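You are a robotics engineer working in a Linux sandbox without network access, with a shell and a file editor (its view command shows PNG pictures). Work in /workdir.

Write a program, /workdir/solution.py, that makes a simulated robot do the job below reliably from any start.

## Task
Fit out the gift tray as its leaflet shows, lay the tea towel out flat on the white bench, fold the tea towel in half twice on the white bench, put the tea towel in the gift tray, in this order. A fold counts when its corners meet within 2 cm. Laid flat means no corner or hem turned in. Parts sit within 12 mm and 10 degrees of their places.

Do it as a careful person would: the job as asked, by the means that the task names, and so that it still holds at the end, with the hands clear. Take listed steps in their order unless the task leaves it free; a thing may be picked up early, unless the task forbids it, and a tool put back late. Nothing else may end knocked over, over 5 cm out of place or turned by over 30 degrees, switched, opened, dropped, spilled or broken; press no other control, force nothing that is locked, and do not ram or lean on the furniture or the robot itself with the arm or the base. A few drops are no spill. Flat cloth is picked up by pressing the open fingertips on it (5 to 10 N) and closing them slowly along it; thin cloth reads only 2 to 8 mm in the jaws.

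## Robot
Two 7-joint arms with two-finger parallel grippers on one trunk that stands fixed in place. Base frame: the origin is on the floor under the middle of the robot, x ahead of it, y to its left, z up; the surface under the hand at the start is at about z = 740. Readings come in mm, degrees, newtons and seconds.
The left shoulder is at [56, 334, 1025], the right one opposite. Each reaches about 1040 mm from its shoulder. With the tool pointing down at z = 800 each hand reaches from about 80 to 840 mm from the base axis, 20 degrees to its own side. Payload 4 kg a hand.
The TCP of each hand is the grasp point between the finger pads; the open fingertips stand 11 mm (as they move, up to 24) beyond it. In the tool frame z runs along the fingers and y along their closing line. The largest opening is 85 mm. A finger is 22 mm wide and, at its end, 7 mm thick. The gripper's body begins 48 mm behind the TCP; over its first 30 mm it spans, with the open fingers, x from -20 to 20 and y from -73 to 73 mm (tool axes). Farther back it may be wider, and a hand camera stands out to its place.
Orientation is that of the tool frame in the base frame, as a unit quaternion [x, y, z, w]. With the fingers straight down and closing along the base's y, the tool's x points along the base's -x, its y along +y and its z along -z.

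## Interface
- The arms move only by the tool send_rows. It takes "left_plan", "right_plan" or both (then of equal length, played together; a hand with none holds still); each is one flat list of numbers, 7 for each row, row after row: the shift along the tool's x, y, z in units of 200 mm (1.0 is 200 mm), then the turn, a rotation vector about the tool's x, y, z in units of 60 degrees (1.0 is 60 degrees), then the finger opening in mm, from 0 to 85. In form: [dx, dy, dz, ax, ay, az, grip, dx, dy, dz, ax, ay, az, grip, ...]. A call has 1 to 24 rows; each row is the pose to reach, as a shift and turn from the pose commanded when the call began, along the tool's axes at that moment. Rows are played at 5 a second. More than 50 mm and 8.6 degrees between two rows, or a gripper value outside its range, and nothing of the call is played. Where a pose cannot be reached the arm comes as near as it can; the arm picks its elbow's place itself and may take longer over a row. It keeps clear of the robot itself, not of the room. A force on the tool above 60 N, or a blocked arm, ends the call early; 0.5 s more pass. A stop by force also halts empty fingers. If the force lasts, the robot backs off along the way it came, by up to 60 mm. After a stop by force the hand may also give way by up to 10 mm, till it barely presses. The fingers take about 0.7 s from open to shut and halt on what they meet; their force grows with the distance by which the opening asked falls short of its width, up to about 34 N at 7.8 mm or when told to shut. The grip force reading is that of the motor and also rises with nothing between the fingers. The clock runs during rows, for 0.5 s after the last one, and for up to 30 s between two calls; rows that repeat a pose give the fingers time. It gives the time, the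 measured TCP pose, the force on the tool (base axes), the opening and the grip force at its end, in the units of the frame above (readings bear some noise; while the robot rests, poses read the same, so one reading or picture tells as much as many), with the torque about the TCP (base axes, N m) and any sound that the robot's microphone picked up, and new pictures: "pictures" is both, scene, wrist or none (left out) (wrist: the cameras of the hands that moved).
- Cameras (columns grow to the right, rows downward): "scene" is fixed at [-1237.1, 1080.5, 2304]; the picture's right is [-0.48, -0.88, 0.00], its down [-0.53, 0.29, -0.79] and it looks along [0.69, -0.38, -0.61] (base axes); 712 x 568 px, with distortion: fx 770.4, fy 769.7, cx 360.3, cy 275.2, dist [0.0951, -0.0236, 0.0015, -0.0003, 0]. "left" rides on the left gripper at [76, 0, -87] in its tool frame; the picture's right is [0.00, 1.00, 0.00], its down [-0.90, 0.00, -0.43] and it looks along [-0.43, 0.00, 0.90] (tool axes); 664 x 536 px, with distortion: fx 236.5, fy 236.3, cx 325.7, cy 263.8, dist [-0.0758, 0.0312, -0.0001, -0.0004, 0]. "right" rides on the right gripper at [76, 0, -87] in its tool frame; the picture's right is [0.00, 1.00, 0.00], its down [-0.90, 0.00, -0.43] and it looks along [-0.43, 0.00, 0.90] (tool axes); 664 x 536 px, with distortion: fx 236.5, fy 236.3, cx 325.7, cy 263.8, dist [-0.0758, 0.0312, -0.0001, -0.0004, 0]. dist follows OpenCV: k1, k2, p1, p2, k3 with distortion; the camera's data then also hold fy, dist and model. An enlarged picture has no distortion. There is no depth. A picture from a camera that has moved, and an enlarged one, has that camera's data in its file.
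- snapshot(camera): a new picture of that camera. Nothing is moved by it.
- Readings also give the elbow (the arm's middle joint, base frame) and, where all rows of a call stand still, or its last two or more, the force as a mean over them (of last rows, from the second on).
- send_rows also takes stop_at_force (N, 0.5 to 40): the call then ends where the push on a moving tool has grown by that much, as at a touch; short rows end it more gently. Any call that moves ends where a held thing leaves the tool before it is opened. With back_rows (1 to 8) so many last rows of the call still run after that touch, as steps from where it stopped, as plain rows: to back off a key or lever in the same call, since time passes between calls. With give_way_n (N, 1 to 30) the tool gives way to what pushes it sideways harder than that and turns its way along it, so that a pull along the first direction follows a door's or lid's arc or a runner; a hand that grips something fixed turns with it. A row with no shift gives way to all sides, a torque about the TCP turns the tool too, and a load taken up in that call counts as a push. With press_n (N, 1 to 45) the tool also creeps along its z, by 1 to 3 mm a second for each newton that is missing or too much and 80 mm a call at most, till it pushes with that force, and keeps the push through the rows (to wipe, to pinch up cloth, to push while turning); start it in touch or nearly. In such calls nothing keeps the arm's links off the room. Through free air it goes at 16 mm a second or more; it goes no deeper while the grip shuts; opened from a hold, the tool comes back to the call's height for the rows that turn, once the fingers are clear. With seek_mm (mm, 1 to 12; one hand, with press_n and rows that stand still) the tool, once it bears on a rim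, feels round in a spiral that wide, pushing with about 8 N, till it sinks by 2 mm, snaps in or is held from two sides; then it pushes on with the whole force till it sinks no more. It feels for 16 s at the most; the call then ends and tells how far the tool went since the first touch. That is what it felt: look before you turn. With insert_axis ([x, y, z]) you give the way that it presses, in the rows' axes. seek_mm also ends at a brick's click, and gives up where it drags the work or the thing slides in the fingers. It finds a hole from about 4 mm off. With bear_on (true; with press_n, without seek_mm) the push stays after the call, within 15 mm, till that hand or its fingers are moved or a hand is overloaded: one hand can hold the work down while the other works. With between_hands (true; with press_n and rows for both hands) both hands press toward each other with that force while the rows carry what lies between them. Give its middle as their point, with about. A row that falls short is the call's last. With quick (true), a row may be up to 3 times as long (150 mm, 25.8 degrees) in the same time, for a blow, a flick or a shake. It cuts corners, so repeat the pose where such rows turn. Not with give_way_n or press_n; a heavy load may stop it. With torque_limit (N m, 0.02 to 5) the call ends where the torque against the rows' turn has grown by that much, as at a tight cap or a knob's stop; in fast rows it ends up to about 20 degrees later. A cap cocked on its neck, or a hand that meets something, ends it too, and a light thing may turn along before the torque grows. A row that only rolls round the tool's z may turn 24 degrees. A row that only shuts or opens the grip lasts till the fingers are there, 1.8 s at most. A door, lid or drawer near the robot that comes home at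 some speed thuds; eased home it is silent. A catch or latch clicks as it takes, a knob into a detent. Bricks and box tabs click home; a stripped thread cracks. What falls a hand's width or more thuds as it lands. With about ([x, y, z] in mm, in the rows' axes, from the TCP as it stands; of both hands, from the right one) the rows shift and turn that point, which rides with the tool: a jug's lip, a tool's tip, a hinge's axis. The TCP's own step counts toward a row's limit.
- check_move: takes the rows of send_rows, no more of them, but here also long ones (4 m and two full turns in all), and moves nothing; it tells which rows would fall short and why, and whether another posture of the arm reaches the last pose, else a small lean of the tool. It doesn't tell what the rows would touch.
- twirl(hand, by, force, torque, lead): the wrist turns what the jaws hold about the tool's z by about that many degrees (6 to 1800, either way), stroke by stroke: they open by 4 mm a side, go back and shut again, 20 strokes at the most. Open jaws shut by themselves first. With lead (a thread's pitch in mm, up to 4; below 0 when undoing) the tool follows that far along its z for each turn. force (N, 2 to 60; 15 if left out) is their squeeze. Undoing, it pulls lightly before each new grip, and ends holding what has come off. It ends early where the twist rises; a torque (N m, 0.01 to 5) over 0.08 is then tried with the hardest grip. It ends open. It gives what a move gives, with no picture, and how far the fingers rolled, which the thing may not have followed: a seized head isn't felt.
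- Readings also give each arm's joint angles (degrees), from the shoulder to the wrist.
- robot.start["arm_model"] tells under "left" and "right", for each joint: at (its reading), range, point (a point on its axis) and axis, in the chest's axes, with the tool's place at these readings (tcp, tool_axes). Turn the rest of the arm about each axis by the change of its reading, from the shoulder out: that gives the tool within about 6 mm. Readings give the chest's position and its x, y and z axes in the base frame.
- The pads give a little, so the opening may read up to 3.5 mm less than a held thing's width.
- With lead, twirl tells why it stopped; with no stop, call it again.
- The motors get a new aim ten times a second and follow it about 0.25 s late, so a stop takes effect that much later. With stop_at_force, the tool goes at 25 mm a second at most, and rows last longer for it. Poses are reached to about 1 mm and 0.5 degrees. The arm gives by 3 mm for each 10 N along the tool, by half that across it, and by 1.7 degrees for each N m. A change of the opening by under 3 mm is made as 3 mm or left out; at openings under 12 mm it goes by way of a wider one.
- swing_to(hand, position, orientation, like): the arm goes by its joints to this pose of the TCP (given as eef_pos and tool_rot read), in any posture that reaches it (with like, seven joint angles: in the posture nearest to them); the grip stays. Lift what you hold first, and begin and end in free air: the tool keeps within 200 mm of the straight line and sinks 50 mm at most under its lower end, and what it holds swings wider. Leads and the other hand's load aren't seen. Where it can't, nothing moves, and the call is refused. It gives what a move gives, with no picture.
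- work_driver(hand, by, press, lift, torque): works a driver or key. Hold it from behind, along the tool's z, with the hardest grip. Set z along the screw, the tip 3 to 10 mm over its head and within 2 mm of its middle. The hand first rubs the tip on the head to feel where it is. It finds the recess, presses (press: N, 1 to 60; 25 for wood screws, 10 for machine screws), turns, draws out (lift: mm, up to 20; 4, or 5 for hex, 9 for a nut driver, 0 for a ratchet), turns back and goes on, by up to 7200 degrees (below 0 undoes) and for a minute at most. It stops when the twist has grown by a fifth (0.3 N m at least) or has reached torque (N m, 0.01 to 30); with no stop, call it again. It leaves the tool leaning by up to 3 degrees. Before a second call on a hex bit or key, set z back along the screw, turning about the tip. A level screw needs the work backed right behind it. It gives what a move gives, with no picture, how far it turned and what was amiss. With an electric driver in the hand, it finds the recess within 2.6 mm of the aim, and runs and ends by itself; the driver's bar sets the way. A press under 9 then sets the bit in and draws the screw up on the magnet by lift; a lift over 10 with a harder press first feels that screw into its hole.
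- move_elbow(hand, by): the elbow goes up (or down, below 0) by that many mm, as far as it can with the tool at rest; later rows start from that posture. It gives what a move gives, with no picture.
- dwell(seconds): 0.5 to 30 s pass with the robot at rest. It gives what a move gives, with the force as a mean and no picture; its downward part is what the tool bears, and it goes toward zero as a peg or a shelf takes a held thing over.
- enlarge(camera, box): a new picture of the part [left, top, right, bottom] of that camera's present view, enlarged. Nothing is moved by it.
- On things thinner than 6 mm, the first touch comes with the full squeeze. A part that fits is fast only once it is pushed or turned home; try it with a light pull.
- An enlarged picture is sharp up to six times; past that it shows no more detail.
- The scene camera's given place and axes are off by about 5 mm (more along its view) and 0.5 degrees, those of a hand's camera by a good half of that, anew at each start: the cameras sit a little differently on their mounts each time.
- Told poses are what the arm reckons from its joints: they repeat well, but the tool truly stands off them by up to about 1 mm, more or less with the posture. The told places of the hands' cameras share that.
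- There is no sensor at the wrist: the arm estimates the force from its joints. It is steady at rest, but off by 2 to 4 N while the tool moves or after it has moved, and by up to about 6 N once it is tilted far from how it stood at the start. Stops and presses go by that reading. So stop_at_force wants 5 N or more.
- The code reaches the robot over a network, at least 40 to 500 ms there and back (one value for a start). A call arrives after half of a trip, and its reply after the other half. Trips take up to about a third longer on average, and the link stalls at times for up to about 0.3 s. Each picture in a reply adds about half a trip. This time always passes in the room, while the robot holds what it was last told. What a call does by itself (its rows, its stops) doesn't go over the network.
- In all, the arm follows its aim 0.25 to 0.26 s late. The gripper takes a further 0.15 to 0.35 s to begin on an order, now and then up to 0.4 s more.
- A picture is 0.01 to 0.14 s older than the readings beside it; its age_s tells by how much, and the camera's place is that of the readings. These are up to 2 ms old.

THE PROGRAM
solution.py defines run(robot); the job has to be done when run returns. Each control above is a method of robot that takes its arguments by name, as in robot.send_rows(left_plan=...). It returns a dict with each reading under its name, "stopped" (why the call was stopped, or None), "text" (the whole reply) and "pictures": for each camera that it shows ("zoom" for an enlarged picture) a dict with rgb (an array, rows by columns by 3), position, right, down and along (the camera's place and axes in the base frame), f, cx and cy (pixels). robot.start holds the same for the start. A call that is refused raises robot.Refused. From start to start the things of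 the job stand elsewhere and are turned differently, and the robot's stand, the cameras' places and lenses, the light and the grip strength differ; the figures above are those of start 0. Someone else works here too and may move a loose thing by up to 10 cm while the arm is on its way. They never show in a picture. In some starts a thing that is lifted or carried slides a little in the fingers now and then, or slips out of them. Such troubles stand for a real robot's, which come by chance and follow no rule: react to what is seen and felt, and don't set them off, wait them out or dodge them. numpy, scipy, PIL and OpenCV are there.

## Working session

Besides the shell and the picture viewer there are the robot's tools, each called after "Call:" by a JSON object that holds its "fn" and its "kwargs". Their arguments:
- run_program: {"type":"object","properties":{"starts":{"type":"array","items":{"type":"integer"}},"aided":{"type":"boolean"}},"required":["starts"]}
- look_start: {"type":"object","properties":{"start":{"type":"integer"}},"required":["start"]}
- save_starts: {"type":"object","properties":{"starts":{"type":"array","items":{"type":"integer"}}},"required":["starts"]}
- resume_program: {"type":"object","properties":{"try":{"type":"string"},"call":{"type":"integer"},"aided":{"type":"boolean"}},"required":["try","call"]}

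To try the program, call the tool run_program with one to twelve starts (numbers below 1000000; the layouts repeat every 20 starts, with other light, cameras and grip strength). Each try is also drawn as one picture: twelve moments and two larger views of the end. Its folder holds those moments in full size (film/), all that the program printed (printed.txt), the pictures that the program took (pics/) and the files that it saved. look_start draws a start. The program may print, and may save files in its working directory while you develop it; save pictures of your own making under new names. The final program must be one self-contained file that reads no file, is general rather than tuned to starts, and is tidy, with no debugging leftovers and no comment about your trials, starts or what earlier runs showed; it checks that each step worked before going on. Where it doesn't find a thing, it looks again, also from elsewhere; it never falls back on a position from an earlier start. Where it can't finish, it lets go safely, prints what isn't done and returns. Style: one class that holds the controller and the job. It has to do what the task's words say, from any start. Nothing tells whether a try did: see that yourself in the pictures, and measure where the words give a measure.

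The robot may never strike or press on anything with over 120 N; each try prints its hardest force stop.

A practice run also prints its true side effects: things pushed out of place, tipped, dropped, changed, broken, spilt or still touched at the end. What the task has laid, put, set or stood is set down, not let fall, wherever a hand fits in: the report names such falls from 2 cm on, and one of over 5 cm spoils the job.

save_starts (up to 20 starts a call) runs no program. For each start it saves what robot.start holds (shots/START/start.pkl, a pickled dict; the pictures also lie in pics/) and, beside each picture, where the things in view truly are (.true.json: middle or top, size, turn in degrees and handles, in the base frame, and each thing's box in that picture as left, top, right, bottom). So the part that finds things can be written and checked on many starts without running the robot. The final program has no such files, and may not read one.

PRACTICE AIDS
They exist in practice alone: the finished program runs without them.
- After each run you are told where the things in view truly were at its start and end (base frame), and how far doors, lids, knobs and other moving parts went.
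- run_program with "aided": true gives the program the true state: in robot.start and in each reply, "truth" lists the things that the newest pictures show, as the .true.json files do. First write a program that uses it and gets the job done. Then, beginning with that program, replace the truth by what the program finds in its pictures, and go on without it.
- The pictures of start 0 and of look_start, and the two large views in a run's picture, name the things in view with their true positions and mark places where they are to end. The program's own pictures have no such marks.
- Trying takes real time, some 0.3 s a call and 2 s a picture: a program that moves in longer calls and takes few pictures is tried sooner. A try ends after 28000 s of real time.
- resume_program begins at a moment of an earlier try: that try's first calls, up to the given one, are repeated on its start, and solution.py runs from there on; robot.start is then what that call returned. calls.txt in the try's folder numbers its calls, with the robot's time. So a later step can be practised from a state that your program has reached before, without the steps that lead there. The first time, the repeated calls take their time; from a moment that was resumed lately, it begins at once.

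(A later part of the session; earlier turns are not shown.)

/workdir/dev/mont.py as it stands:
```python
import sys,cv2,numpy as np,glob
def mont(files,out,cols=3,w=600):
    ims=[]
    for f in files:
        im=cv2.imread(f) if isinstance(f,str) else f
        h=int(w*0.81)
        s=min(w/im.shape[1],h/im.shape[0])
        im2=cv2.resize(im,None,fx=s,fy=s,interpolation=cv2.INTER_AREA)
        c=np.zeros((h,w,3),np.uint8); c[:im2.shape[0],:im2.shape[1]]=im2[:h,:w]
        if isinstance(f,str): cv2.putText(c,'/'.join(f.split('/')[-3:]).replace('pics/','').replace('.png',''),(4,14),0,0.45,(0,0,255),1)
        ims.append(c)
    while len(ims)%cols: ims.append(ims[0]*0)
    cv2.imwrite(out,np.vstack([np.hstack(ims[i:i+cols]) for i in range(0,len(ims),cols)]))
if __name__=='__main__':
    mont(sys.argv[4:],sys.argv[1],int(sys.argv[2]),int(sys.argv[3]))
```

```bash
cd /workdir; ls; ls dev dev/p; cat dev/p/0head.py
```

```text
dev
pics
runs
shots
solution.py
start0
v
dev:
base.py
cam.py
caps.py
dbg.py
e1.py
e10.py
e11.py
e12.py
e13.py
e14.py
e15.py
e16.py
e17.py
e18.py
e19.py
e2.py
e20.py
e21.py
e3.py
e4.py
e5.py
e6.py
e7.py
e8.py
e9.py
f1.py
job.py
kin.py
last.sh
mont.py
orth.py
p
t1.py
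t2.py
t3.py
t4.py
vis.py

dev/p:
0head.py
"""Fits out the gift tray, then spreads the tea towel, folds it twice and lays it in the tray.

Lengths are in mm and angles in degrees, in the robot's base frame.
"""
import cv2
import numpy as np
from scipy import ndimage
from scipy.optimize import least_squares
from scipy.spatial.transform import Rotation

UP = np.array([0.0, 0.0, 1.0])
HANDS = ('left', 'right')
SIDE = {'left': 1, 'right': -1}
SHOULDER = {'left': np.array([60.0, 330.0, 1025.0]), 'right': np.array([60.0, -330.0, 1025.0])}
UPPER_ARM, FOREARM, HAND = 421.0, 314.0, 333.5
TIP = 23.5
CAMERA = np.array([76.0, 0.0, -87.0])
VIEW = (160, 0, 500, 290)

BENCH = 740.0
TRAY, TRAY_FLOOR, RIM, SLOT = 264.0, 744.0, 770.0, 70.0
DIVIDER, PART_HEIGHT, BOX_WIDTH, PART_TOP = 263.0, 42.0, 50.0, 787.0
# The leaflet's boxes in its order, with their lengths and their places along the narrow bay.
BOXES = {'pink': (110.0, 75.0), 'blue': (75.0, -19.5), 'yellow': (65.0, -94.5)}
BOX_ROW = 104.5
TOWEL = (313.0, 433.0)
# Warmth and greenness against the white bench.
HUE = {'tray': (0.135, 0.025), 'pink': (0.03, -0.11), 'blue': (-0.22, -0.02), 'yellow': (0.25, 0.06)}


class Stuck(Exception):
    """A step can't be finished."""


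def vec(*parts):
    return np.hstack(parts).astype(float)


def unit(v):
    return np.asarray(v, float) / max(np.linalg.norm(v), 1e-9)


def heading(degrees):
    return vec(np.cos(np.radians(degrees)), np.sin(np.radians(degrees)))


def bearing(v):
    return np.degrees(np.arctan2(v[1], v[0]))


def wrapped(angle, middle=0.0, period=360.0):
    return middle + (angle - middle + period / 2) % period - period / 2


def downward(yaw, lean=0.0, roll=0.0):
    """Tool axes for fingers pointing down; lean tips them about their closing line, roll along it."""
    return Rotation.from_euler('ZYX', [yaw, 180 - lean, roll], degrees=True).as_matrix()


def pose(tip, yaw, lean=0.0, roll=0.0):
    """Tool pose that puts the shut fingertips at tip."""
    axes = downward(yaw, lean, roll)
    return vec(tip) - TIP * axes[:, 2], axes


def reachable(hand, tip, axes):
    wrist = tip - HAND * axes[:, 2] - SHOULDER[hand]
    span = np.linalg.norm(wrist)
    if not 285 < span < 702:
        return False
    line = wrist / span
    foot = (UPPER_ARM ** 2 - FOREARM ** 2 + span ** 2) / (2 * span)
    elbow = foot * line + np.sqrt(UPPER_ARM ** 2 - foot ** 2) * unit(UP - line[2] * line)
    return unit(wrist - elbow) @ axes[:, 2] > np.cos(np.radians(104))


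def reaching(hand, tip, yaw, roll=0.0):
    """Like pose, but tilted to or from the shoulder by as little as the arm needs."""
    tip = vec(tip)
    hinge = vec(heading(bearing(tip - SHOULDER[hand]) - 90), 0)
    for tilt in sorted(range(-60, 81), key=abs):
        axes = Rotation.from_rotvec(tilt * hinge, degrees=True).as_matrix() @ downward(yaw, 0, roll)
        if reachable(hand, tip, axes):
            return tip - TIP * axes[:, 2], axes
    return pose(tip, yaw, 0, roll)


def lift(points, z):
    points = np.asarray(points, float)
    return np.concatenate([points, np.full(points.shape[:-1] + (1,), float(z))], -1)


def raster(centre, half, step):
    """Places on a grid round centre, x along the rows and y along the columns."""
    lines = [c + np.arange(-h, h + 1e-6, step) for c, h in zip(centre, np.broadcast_to(half, 2))]
    return np.stack(np.meshgrid(*lines, indexing='ij'), -1)


def project(pic, points):
    rays = points - pic['position']
    depth = np.maximum(rays @ pic['along'], 1e-3)
    x, y = rays @ pic['right'] / depth, rays @ pic['down'] / depth
    if 'dist' in pic:
        k1, k2, p1, p2, k3 = pic['dist']
        r2 = np.minimum(x * x + y * y, 4.0)
        scale = 1 + k1 * r2 + k2 * r2 ** 2 + k3 * r2 ** 3
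        x, y = x * scale + 2 * p1 * x * y + p2 * (r2 + 2 * x * x), y * scale + p1 * (r2 + 2 * y * y) + 2 * p2 * x * y
    return np.stack([pic['f'] * x + pic['cx'], pic.get('fy', pic['f']) * y + pic['cy']], -1)


def tints(pic, places, z, blur=0):
    """Warmth, greenness and lightness (log ratios to the bench) at a 2-D array of places; nan where unseen."""
    uv = project(pic, lift(places, z)).astype(np.float32)
    rgb = cv2.remap(pic['rgb'].astype(np.float32), uv[..., 0], uv[..., 1], cv2.INTER_LINEAR)
    red, green, blue = np.moveaxis(np.log(rgb + 4), -1, 0)
    tint = np.stack([red - blue, green - (red + blue) / 2, (red + green + blue) / 3], -1) - pic['white']
    rows, columns = pic['rgb'].shape[:2]
    fingers = VIEW[3] if 'dist' in pic else rows - 1
    tint[(uv < 0).any(-1) | (uv[..., 0] > columns - 1) | (uv[..., 1] > fingers)] = np.nan
    return cv2.GaussianBlur(tint, (0, 0), blur) if blur else tint


def bench_colour(pic):
    """The commonest bright colour in a wide view."""
    tint = tints(dict(pic, white=0), raster(pic['position'][:2], 450, 4), BENCH, 0.8).reshape(-1, 3)
    tint = tint[np.isfinite(tint[:, 0])]
    tint = tint[tint[:, 2] > np.percentile(tint[:, 2], 35)]
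    white = np.median(tint, 0)
    for radius in (0.06, 0.04, 0.025, 0.025):
        away = np.linalg.norm(tint[:, :2] - white[:2], axis=1)
        white = np.median(tint[away <= max(radius, away.min())], 0)
    return white


def likeness(tint, name, spread):
    away = np.linalg.norm(tint[..., :2] - HUE[name], axis=-1) / spread
    return np.nan_to_num(np.exp(-away ** 2) * (tint[..., 2] > -0.8))


def purple(tint):
    return (tint[..., 1] < -0.16) & (tint[..., 0] < 0.0)


def best_rectangle(score, places, size, angles, rim, gap):
    """The rectangle with the most score just inside its outline and the least outside: contrast, centre, angle."""
    step = places[1, 0, 0] - places[0, 0, 0]
    around = raster((0, 0), step * np.ceil((np.hypot(*size) / 2 + rim + gap) / step), step)
    best = (-1.0, None, None)
    for angle in angles:
        out = np.maximum(np.abs(around @ heading(angle)) - size[0] / 2, np.abs(around @ heading(angle + 90)) - size[1] / 2)
        inner, outer = (out <= 0) & (out > -rim), (out > gap) & (out <= gap + rim)
        match = cv2.filter2D(np.float32(score), -1, np.float32(inner / inner.sum() - outer / outer.sum()),
                             borderType=cv2.BORDER_CONSTANT)
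        index = np.unravel_index(np.argmax(match), match.shape)
        if match[index] > best[0]:
            best = (float(match[index]), places[index], float(angle))
    return best


def outline(pic, centre, angle, size, z, span, pieces, strength):
    """Rows of x, y and side: where the colour's slope is strongest across each piece of a rectangle's sides."""
    found = []
    across = np.arange(-span - 2, span + 2.01, 0.25)
    for side in range(4):
        out, along = heading(angle + 90 * side), heading(angle + 90 * side + 90)
        middle = centre + out * size[side % 2] / 2
        cuts = np.linspace(-1, 1, pieces + 1) * (size[1 - side % 2] / 2 - span - 2)
        for a, b in zip(cuts, cuts[1:]):
            places = middle + np.linspace(a, b, 40)[:, None, None] * along + across[:, None] * out
            slope = ndimage.gaussian_filter1d(np.median(tints(pic, places, z), 0), 3, axis=0, order=1)[8:-8]
            if np.isfinite(slope).all() and strength(slope).max() > 1:
                found.append((*(middle + (a + b) / 2 * along + across[8 + np.argmax(strength(slope))] * out), side))
    return np.array(found).reshape(-1, 3)


def misfit(points, sides, angle, size):
    """How far points, given from a rectangle's centre, lie outside their sides."""
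    sides = sides.astype(int)
    out = np.array([heading(angle + 90 * side) for side in range(4)])[sides]
    return (points * out).sum(1) - np.asarray(size)[sides % 2] / 2


def corrected(pic, fix):
    """The picture with its camera shifted and turned along its own axes."""
    frame = np.column_stack([pic['right'], pic['down'], pic['along']])
    right, down, along = (frame @ Rotation.from_rotvec(fix[3:], degrees=True).as_matrix()).T
    return dict(pic, position=pic['position'] + frame @ fix[:3], right=right, down=down, along=along)


def fit_rim(pic, centre, angle, whole):
    """Fits the inner edge of the tray's rim, all of it or only round the wide bay: centre, angle, edge points."""
    start = vec(centre, angle)
    for span in (16, 7, 3):
        points = outline(pic, centre, angle, (TRAY, TRAY), RIM, span, 6,
                         lambda slope: -slope[:, 0] * slope[:, 2].clip(0) / 4e-5)
        if not whole:
            points = points[(points[:, :2] - centre) @ heading(angle + 90) < SLOT - 15]

        def errors(x):
            return vec(misfit(points[:, :2] - x[:2], points[:, 2], x[2], (x[3], x[3])), (x[:3] - start) / 50,
                       (x[3] - TRAY) * (0.02 if whole else 2))
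        fit = least_squares(errors, vec(centre, angle, TRAY), loss='cauchy')
        centre, angle = fit.x[:2], fit.x[2]
    return centre, angle, points[np.abs(fit.fun[:-4]) < 1.5]


def calibrate(pics, centre, angle):
    """The camera's error on its mount, from views of the tray's rim at several turns of the hand."""
    rays = []
    for pic in pics:
        centre, angle, points = fit_rim(pic, centre, angle, True)
        frame = np.column_stack([pic['right'], pic['down'], pic['along']])
        rays.append(((lift(points[:, :2], RIM) - pic['position']) @ frame, points[:, 2]))

    def errors(x):
        parts = [x[:3] / 6, x[3:6] / 0.6]
        for pic, (local, sides) in zip(pics, rays):
            true = corrected(pic, x[:6])
            ways = local @ np.array([true['right'], true['down'], true['along']])
            hits = true['position'] + ways * (RIM - true['position'][2]) / ways[:, 2:]
            parts.append(misfit(hits[:, :2] - x[6:8], sides, x[8], (TRAY, TRAY)))
        return np.concatenate(parts)
    fit = least_squares(errors, vec(np.zeros(6), centre, angle), loss='soft_l1')
    return fit.x[:6], fit.x[6:8], fit.x[8], np.sum(np.abs(fit.fun[6:]) < 1)


def spot_box(pic, colour, places, z):
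    tint = tints(pic, places, z, 0.6)
    reach = int(8 / (places[1, 0, 0] - places[0, 0, 0])) | 1
    score = ndimage.grey_closing(likeness(tint, colour, 0.085), reach)
    return best_rectangle(score, places, (BOXES[colour][0], BOX_WIDTH), range(0, 180, 6), 10, 2)


def fit_lid(pic, centre, angle, size, z):
    """Fits a box's top in space: its middle, its axes and the share of its outline that was seen to fit."""
    seen = size
    for span in (7, 3):
        points = outline(pic, centre, angle, seen, z, span, 4, lambda slope: np.linalg.norm(slope * (4, 6, 1), axis=1) / 0.012)
        fit = least_squares(lambda x: vec(misfit(points[:, :2] - x[:2], points[:, 2], x[2], x[3:]),
                                          (x - vec(centre, angle, seen)) / 30),
                            vec(centre, angle, seen), loss='cauchy')
        centre, angle, seen = fit.x[:2], fit.x[2], fit.x[3:]
    rays = lift(points[:, :2], z) - pic['position']

    def errors(x):
        axes = Rotation.from_euler('ZYX', x[3:], degrees=True).as_matrix()
        hits = pic['position'] + rays * ((x[:3] - pic['position']) @ axes[:, 2] / (rays @ axes[:, 2]))[:, None]
        return vec(misfit(((hits - x[:3]) @ axes)[:, :2], points[:, 2], 0, size), (x[:3] - vec(centre, z)) / 150, x[4:] / 40)
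    fit = least_squares(errors, vec(centre, z, angle, 0, 0), loss='cauchy', f_scale=0.4)
    sides = np.bincount(points[np.abs(fit.fun[:-5]) < 0.8, 2].astype(int), minlength=4)
    return fit.x[:3], Rotation.from_euler('ZYX', fit.x[3:], degrees=True).as_matrix(), sides.sum() / 16 * (sides.min() > 1)


def fit_divider(pic, centre, angle):
    """Fits the top edge of the standing divider, seen from above: centre, angle and length."""
    along, across = heading(angle), heading(angle + 90)
    s, t = np.arange(-175, 175, 0.5), np.arange(-25, 25.1, 0.25)
    card = purple(tints(pic, centre + s[:, None, None] * along + t[:, None] * across, PART_TOP))
    labels, count = ndimage.label(ndimage.binary_closing(card, np.ones((9, 1))))
    if not count:
        return centre, angle, 0.0
    blob = labels == 1 + np.argmax([rows.stop - rows.start for rows, _ in ndimage.find_objects(labels)])
    rows = np.flatnonzero(blob.any(1))
    middles = blob[rows] @ t / blob[rows].sum(1)
    offset, slope = least_squares(lambda x: x[0] + x[1] * s[rows] - middles, (0, 0), loss='cauchy', f_scale=0.5).x
    middle = (s[rows[0]] + s[rows[-1]]) / 2
    return centre + middle * along + (offset + slope * middle) * across, angle + np.degrees(slope), s[rows[-1]] - s[rows[0]]
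```

```bash
cd /workdir/dev; cat job.py; echo ------; cat dbg.py; echo ------; cat f1.py; echo -----; cat caps.py; echo ----; cat last.sh
```

```text
import cv2
import numpy as np
from scipy import ndimage
from scipy.optimize import least_squares
from scipy.spatial.transform import Rotation

UP = np.array([0.0, 0.0, 1.0])
HANDS = ('left', 'right')
SHOULDER = {'left': np.array([60.0, 330.0, 1025.0]), 'right': np.array([60.0, -330.0, 1025.0])}
CAMERA = np.array([76.0, 0.0, -87.0])
TIP = 23.5
BENCH = 740.0


def vec(*parts):
    return np.hstack(parts).astype(float)


def unit(v):
    return np.asarray(v, float) / max(np.linalg.norm(v), 1e-9)


def heading(degrees):
    return vec(np.cos(np.radians(degrees)), np.sin(np.radians(degrees)))


def bearing(v):
    return np.degrees(np.arctan2(v[1], v[0]))


def downward(yaw, lean=0.0, roll=0.0):
    """Tool axes for fingers pointing down; lean tips them about their closing line, roll along it."""
    return Rotation.from_euler('ZYX', [yaw, 180 - lean, roll], degrees=True).as_matrix()


def pose(tip, yaw, lean=0.0, roll=0.0):
    """Tool pose that puts the shut fingertips at tip."""
    axes = downward(yaw, lean, roll)
    return vec(tip) - TIP * axes[:, 2], axes


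class GiftJob:
    def __init__(self, robot):
        self.robot = robot
        self.at, self.axes = {}, {}
        self.read(robot.start)
        self.grip = {h: min(85.0, robot.start[h + '_grip_width']) for h in HANDS}

    # Moving

    def read(self, reply):
        self.reply = reply
        for h in HANDS:
            self.at[h] = vec(reply[h + '_eef_pos'])
            self.axes[h] = Rotation.from_quat(reply[h + '_tool_rot']).as_matrix()
        return reply

    def tip(self, hand):
        return self.at[hand] + TIP * self.axes[hand][:, 2]

    def width(self, hand):
        return self.reply[hand + '_grip_width']

    def play(self, paths, **options):
        """Sends rows of (position, axes, opening) for each hand; tells whether all of them were played."""
        count = max(len(path) for path in paths.values())
        paths = {h: list(path) + [path[-1]] * (count - len(path)) for h, path in paths.items()}
        for first in range(0, count, 24):
            plans = {}
            for h, path in paths.items():
                rows, back = [], self.axes[h].T
                for at, axes, grip in path[first:first + 24]:
                    turn = Rotation.from_matrix(back @ axes).as_rotvec(degrees=True)
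                    rows += [*(back @ (at - self.at[h]) / 200), *(turn / 60), grip]
                    self.grip[h] = grip
                plans[h + '_plan'] = [float(value) for value in rows]
            if self.read(self.robot.send_rows(pictures='none', **plans, **options))['stopped']:
                return False
            last = min(first + 23, count - 1)
            if 'press_n' not in options and any(np.linalg.norm(self.at[h] - paths[h][last][0]) > 8 for h in paths):
                return False
        return True

    def move(self, ways, step=42.0, turn=7.5, rest=0, **options):
        """Moves the hands together along straight lines through their (position, axes[, opening]) waypoints."""
        paths = {h: [] for h in ways}
        now = {h: (self.at[h], self.axes[h], self.grip[h]) for h in ways}
        for k in range(max(len(way) for way in ways.values())):
            goal = {h: (*way[min(k, len(way) - 1)], now[h][2])[:3] for h, way in ways.items()}
            turns = {h: Rotation.from_matrix(now[h][1].T @ goal[h][1]).as_rotvec() for h in ways}
            count = int(max(max(np.linalg.norm(goal[h][0] - now[h][0]) / step,
                                np.degrees(np.linalg.norm(turns[h])) / turn) for h in ways)) + 1
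            for h in ways:
                for s in np.linspace(0, 1, count + 1)[1:]:
                    paths[h].append((now[h][0] + s * (goal[h][0] - now[h][0]),
                                     now[h][1] @ Rotation.from_rotvec(s * turns[h]).as_matrix(), goal[h][2]))
            now = goal
        return self.play({h: path + path[-1:] * rest for h, path in paths.items()}, **options)

    def go(self, hand, *waypoints, **options):
        return self.move({hand: waypoints}, **options)

    def shifted(self, hand, shift, grip=None):
        return self.at[hand] + shift, self.axes[hand], self.grip[hand] if grip is None else grip

    def picture(self, hand, box=None):
        if box is None:
            return self.robot.snapshot(camera=hand)['pictures'][hand]
        return self.robot.enlarge(camera=hand, box=[int(b) for b in box])['pictures']['zoom']

    def camera_pose(self, place, yaw, lean=0.0):
        axes = downward(yaw, lean)
        return vec(place) - axes @ CAMERA, axes, 85.0
------

import pickle, time
np.set_printoptions(precision=1, suppress=True, linewidth=200)
LOG = open('log.txt', 'w')
_print = print
def print(*a):
    _print(*a, file=LOG, flush=True)
class Spy:
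    def __init__(self, robot):
        self.r = robot; self.start = robot.start; self.Refused = robot.Refused; self.truth = {}; self.n = 0; self.tag = ''; self.calls = 0
        self.take(robot.start)
    def take(self, r):
        for t in r.get('truth') or []:
            if 'centre' in t: self.truth[t['name']] = t
    def __getattr__(self, name):
        f = getattr(self.r, name)
        def call(**k):
            r = f(**k); self.take(r); self.calls += 1
            if r.get('stopped'): print('   #%d stopped:' % self.calls, r['stopped'][:150])
            for cam, p in (r.get('pictures') or {}).items():
                self.n += 1
                q = dict(p); q['rgb'] = cv2.imencode('.png', np.ascontiguousarray(p['rgb']))[1]
                pickle.dump(dict(pic=q, truth=dict(self.truth), tag=self.tag, args=k), open('cap%03d_%s.pkl' % (self.n, self.tag), 'wb'))
            return r
        return call
class Dbg(GiftJob):
    def __init__(self, robot):
        super().__init__(Spy(robot))
    def true(self, name): return self.robot.truth.get(name)
    def shot(self, tag, hand, box=None):
        self.robot.tag = tag
        return self.picture(hand, box)
    def show(self, tag, h):
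        s = self.reply
        print('#%d' % self.robot.calls, tag, 't', s['t'], h[0], self.tip(h).round(1), 'F', s[h + '_wrist_force'], 'w', s[h + '_grip_width'], 'gf', s[h + '_grasp_force'])
    def play(self, paths, **o):
        ok = super().play(paths, **o)
        if not ok:
            for h, p in paths.items(): print('   #%d short' % self.robot.calls, h, self.at[h].round(), 'for', p[-1][0].round(), self.reply[h + '_joint angles'], self.reply['text'].split('t: ')[0][:200].replace('\n', ' '))
        return ok
    def corners(self):
        t = self.true('tea towel'); c = np.array(t['own_corners'])
        print('     true', c.astype(int).tolist(), t['lies_open'], 'top', t['top_z'], 'd01 12 23 30 02 13', [int(np.linalg.norm(c[i] - c[j])) for i, j in ((0, 1), (1, 2), (2, 3), (3, 0), (0, 2), (1, 3))])
        return c
------
class Exp(Dbg):
    def tell(self, *names):
        for n in names:
            t = self.true(n); print('    ', n, t and (t['centre'], t['yaw'], t['tilt']))
    def run(self):
        h = 'left'
        self.move({'right': [(*pose((300, -370, 1050), -90), 85)], 'left': [self.camera_pose((480, 200, 1200), 90)]})
        self.show('a', h); self.go(h, self.shifted(h, 0)); self.show('b', h); self.go(h, self.shifted(h, 0)); self.show('c', h)
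        self.go(h, self.camera_pose((480, 60, 1200), 180), rest=1); self.shot('find', h)
        tx, ty = self.true('gift tray')['centre'][:2]
        for yaw in (90, 180, 270):
            self.go(h, self.camera_pose(vec((tx, ty) - 35 * heading(yaw), 1075), yaw), rest=2); self.shot('tray', h, [170, 0, 490, 290])
        self.go(h, self.camera_pose((tx + 90, ty + 330, 1150), 180), rest=1); self.shot('heap', h, [150, 0, 500, 290])
        self.go(h, self.camera_pose((tx + 90, ty + 700, 1200), 180), rest=1); self.shot('parts', h)
        n = 'purple card divider'; t = self.true(n); self.tell(n)
        c = vec(t['centre'][:2]); yaw = t['yaw'] + 270
        self.go(h, self.camera_pose(vec(c - 35 * heading(yaw), 1075), yaw), rest=1); self.shot('div', h, [170, 0, 490, 290])
        self.go(h, (*pose(vec(c, 830), yaw), 85), rest=1); self.shot('divnear', h); self.tell(n)
        t = self.true(n); c = vec(t['centre'][:2]); yaw = (t['yaw'] + 90 - 90) % 180 + 90
        self.go(h, (*pose(vec(c, 830), yaw), 16), rest=2)
        self.go(h, pose(vec(c, 770), yaw), step=20, rest=1, stop_at_force=10)
        self.play({h: [self.shifted(h, 0, 0)] * 2}); self.show('grip', h)
        ok = self.go(h, pose(vec(c, 800), yaw), pose(vec(c, 845), yaw), pose((tx, ty + 70, 845), 180), pose((tx, ty + 70, 800), 180), rest=2)
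        self.show('over', h); self.shot('divover', h); self.tell(n, 'gift tray')
        if ok:
            p0 = self.at[h].copy(); self.play({h: [self.shifted(h, 0)] * 6}, press_n=6); self.show('pressed', h)
            k = 0
            for amp in (1, 1.7, 2.4, 3, 3, 3):
                if self.tip(h)[2] < 775: break
                rows = []
                for i in range(10):
                    k += 1
                    rows.append((vec(p0[0] + amp * np.sin(k * 2 * np.pi / 10), p0[1] + amp * np.sin(k * 2 * np.pi / 6), self.at[h][2]), downward(180 + 0.3 * amp * np.sin(k * 2 * np.pi / 14)), 0))
                self.play({h: rows}, press_n=6); self.show('wiggled', h)
            self.play({h: [self.shifted(h, 0)] * 4}, press_n=10); self.show('home', h)
        self.go(h, self.shifted(h, 0, 16), self.shifted(h, 0, 16), self.shifted(h, UP * 90, 16))
        for n, off in (('pink notelet box', 75), ('blue seal box', -19.5), ('yellow peg box', -94.5)):
            self.go(h, self.camera_pose((tx + 90, ty + 700, 1200), 180), rest=1); self.shot('parts', h); self.tell(n)
            t = self.true(n); c = vec(t['centre'][:2]); yaw = t['yaw'] % 180 + 90
            self.go(h, self.camera_pose(vec(c, 950), yaw), rest=1); self.shot('box', h, [190, 20, 470, 290]); self.tell(n)
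            self.go(h, (*pose(vec(c, 830), yaw), 85), rest=1); self.shot('boxnear', h); self.tell(n)
            t = self.true(n); c = vec(t['centre'][:2]); yaw = t['yaw'] % 180 + 90
            self.go(h, (*pose(vec(c, 830), yaw), 62), rest=1)
            self.go(h, pose(vec(c, 770), yaw), step=20, stop_at_force=10)
            self.play({h: [self.shifted(h, 0, 44)] * 3}); self.show('grip', h)
            ok = self.go(h, pose(vec(c, 850), yaw), pose((tx + off, ty + 104, 850), 180), pose((tx + off, ty + 104, 825), 180), rest=1)
            self.show('over', h); self.shot('boxover', h); self.tell(n)
            if ok: self.go(h, pose((tx + off, ty + 104, 783), 180), step=10, stop_at_force=8); self.show('down', h)
            self.go(h, self.shifted(h, 0, 56), self.shifted(h, 0, 56), self.shifted(h, UP * 90, 56))
        self.go(h, self.camera_pose((tx + 35, ty + 60, 1075), 180), rest=2); self.shot('done', h, [170, 0, 490, 290])
        self.tell('purple card divider', 'pink notelet box', 'blue seal box', 'yellow peg box', 'gift tray')
def run(robot):
    Exp(robot).run()
-----
import pickle, glob, cv2, numpy as np
def cap(f):
    d = pickle.load(open(f, 'rb')); p = d['pic']
    p['rgb'] = cv2.imdecode(p['rgb'], cv2.IMREAD_COLOR)
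    d['file'] = f
    return d
def caps(pattern): return [cap(f) for f in sorted(glob.glob('/workdir/runs/' + pattern))]
def sheet(ims, cols, w, out='/workdir/v/m.png', labels=None):
    h = int(max(w * im.shape[0] / im.shape[1] for im in ims)); tiles = []
    for i, im in enumerate(ims):
        if im.dtype != np.uint8: im = np.clip(im, 0, 255).astype(np.uint8)
        if im.ndim == 2: im = np.dstack([im] * 3)
        t = np.zeros((h, w, 3), np.uint8); r = cv2.resize(im[..., ::-1], (w, int(w * im.shape[0] / im.shape[1])), interpolation=cv2.INTER_AREA); t[:r.shape[0]] = r
        if labels: cv2.putText(t, str(labels[i]), (3, 13), 0, 0.45, (0, 0, 255), 1)
        tiles.append(t)
    while len(tiles) % cols: tiles.append(tiles[0] * 0)
    cv2.imwrite(out, np.vstack([np.hstack(tiles[i:i + cols]) for i in range(0, len(tiles), cols)]))
def name(d): return d['file'].split('/')[-2].replace('_start', 's') + '/' + d['file'].split('/')[-1][3:-4]
----
#!/bin/bash
# usage: last.sh cols width [skip]
cd /workdir; d=$(ls -d runs/* | tail -1); echo $d; cut -c1-140 $d/log.txt; python3 dev/mont.py v/m.png ${1:-3} ${2:-480} $(ls $d/pics/*.png | grep -v /000_ | tail -n +$((${3:-0}+1)))
```

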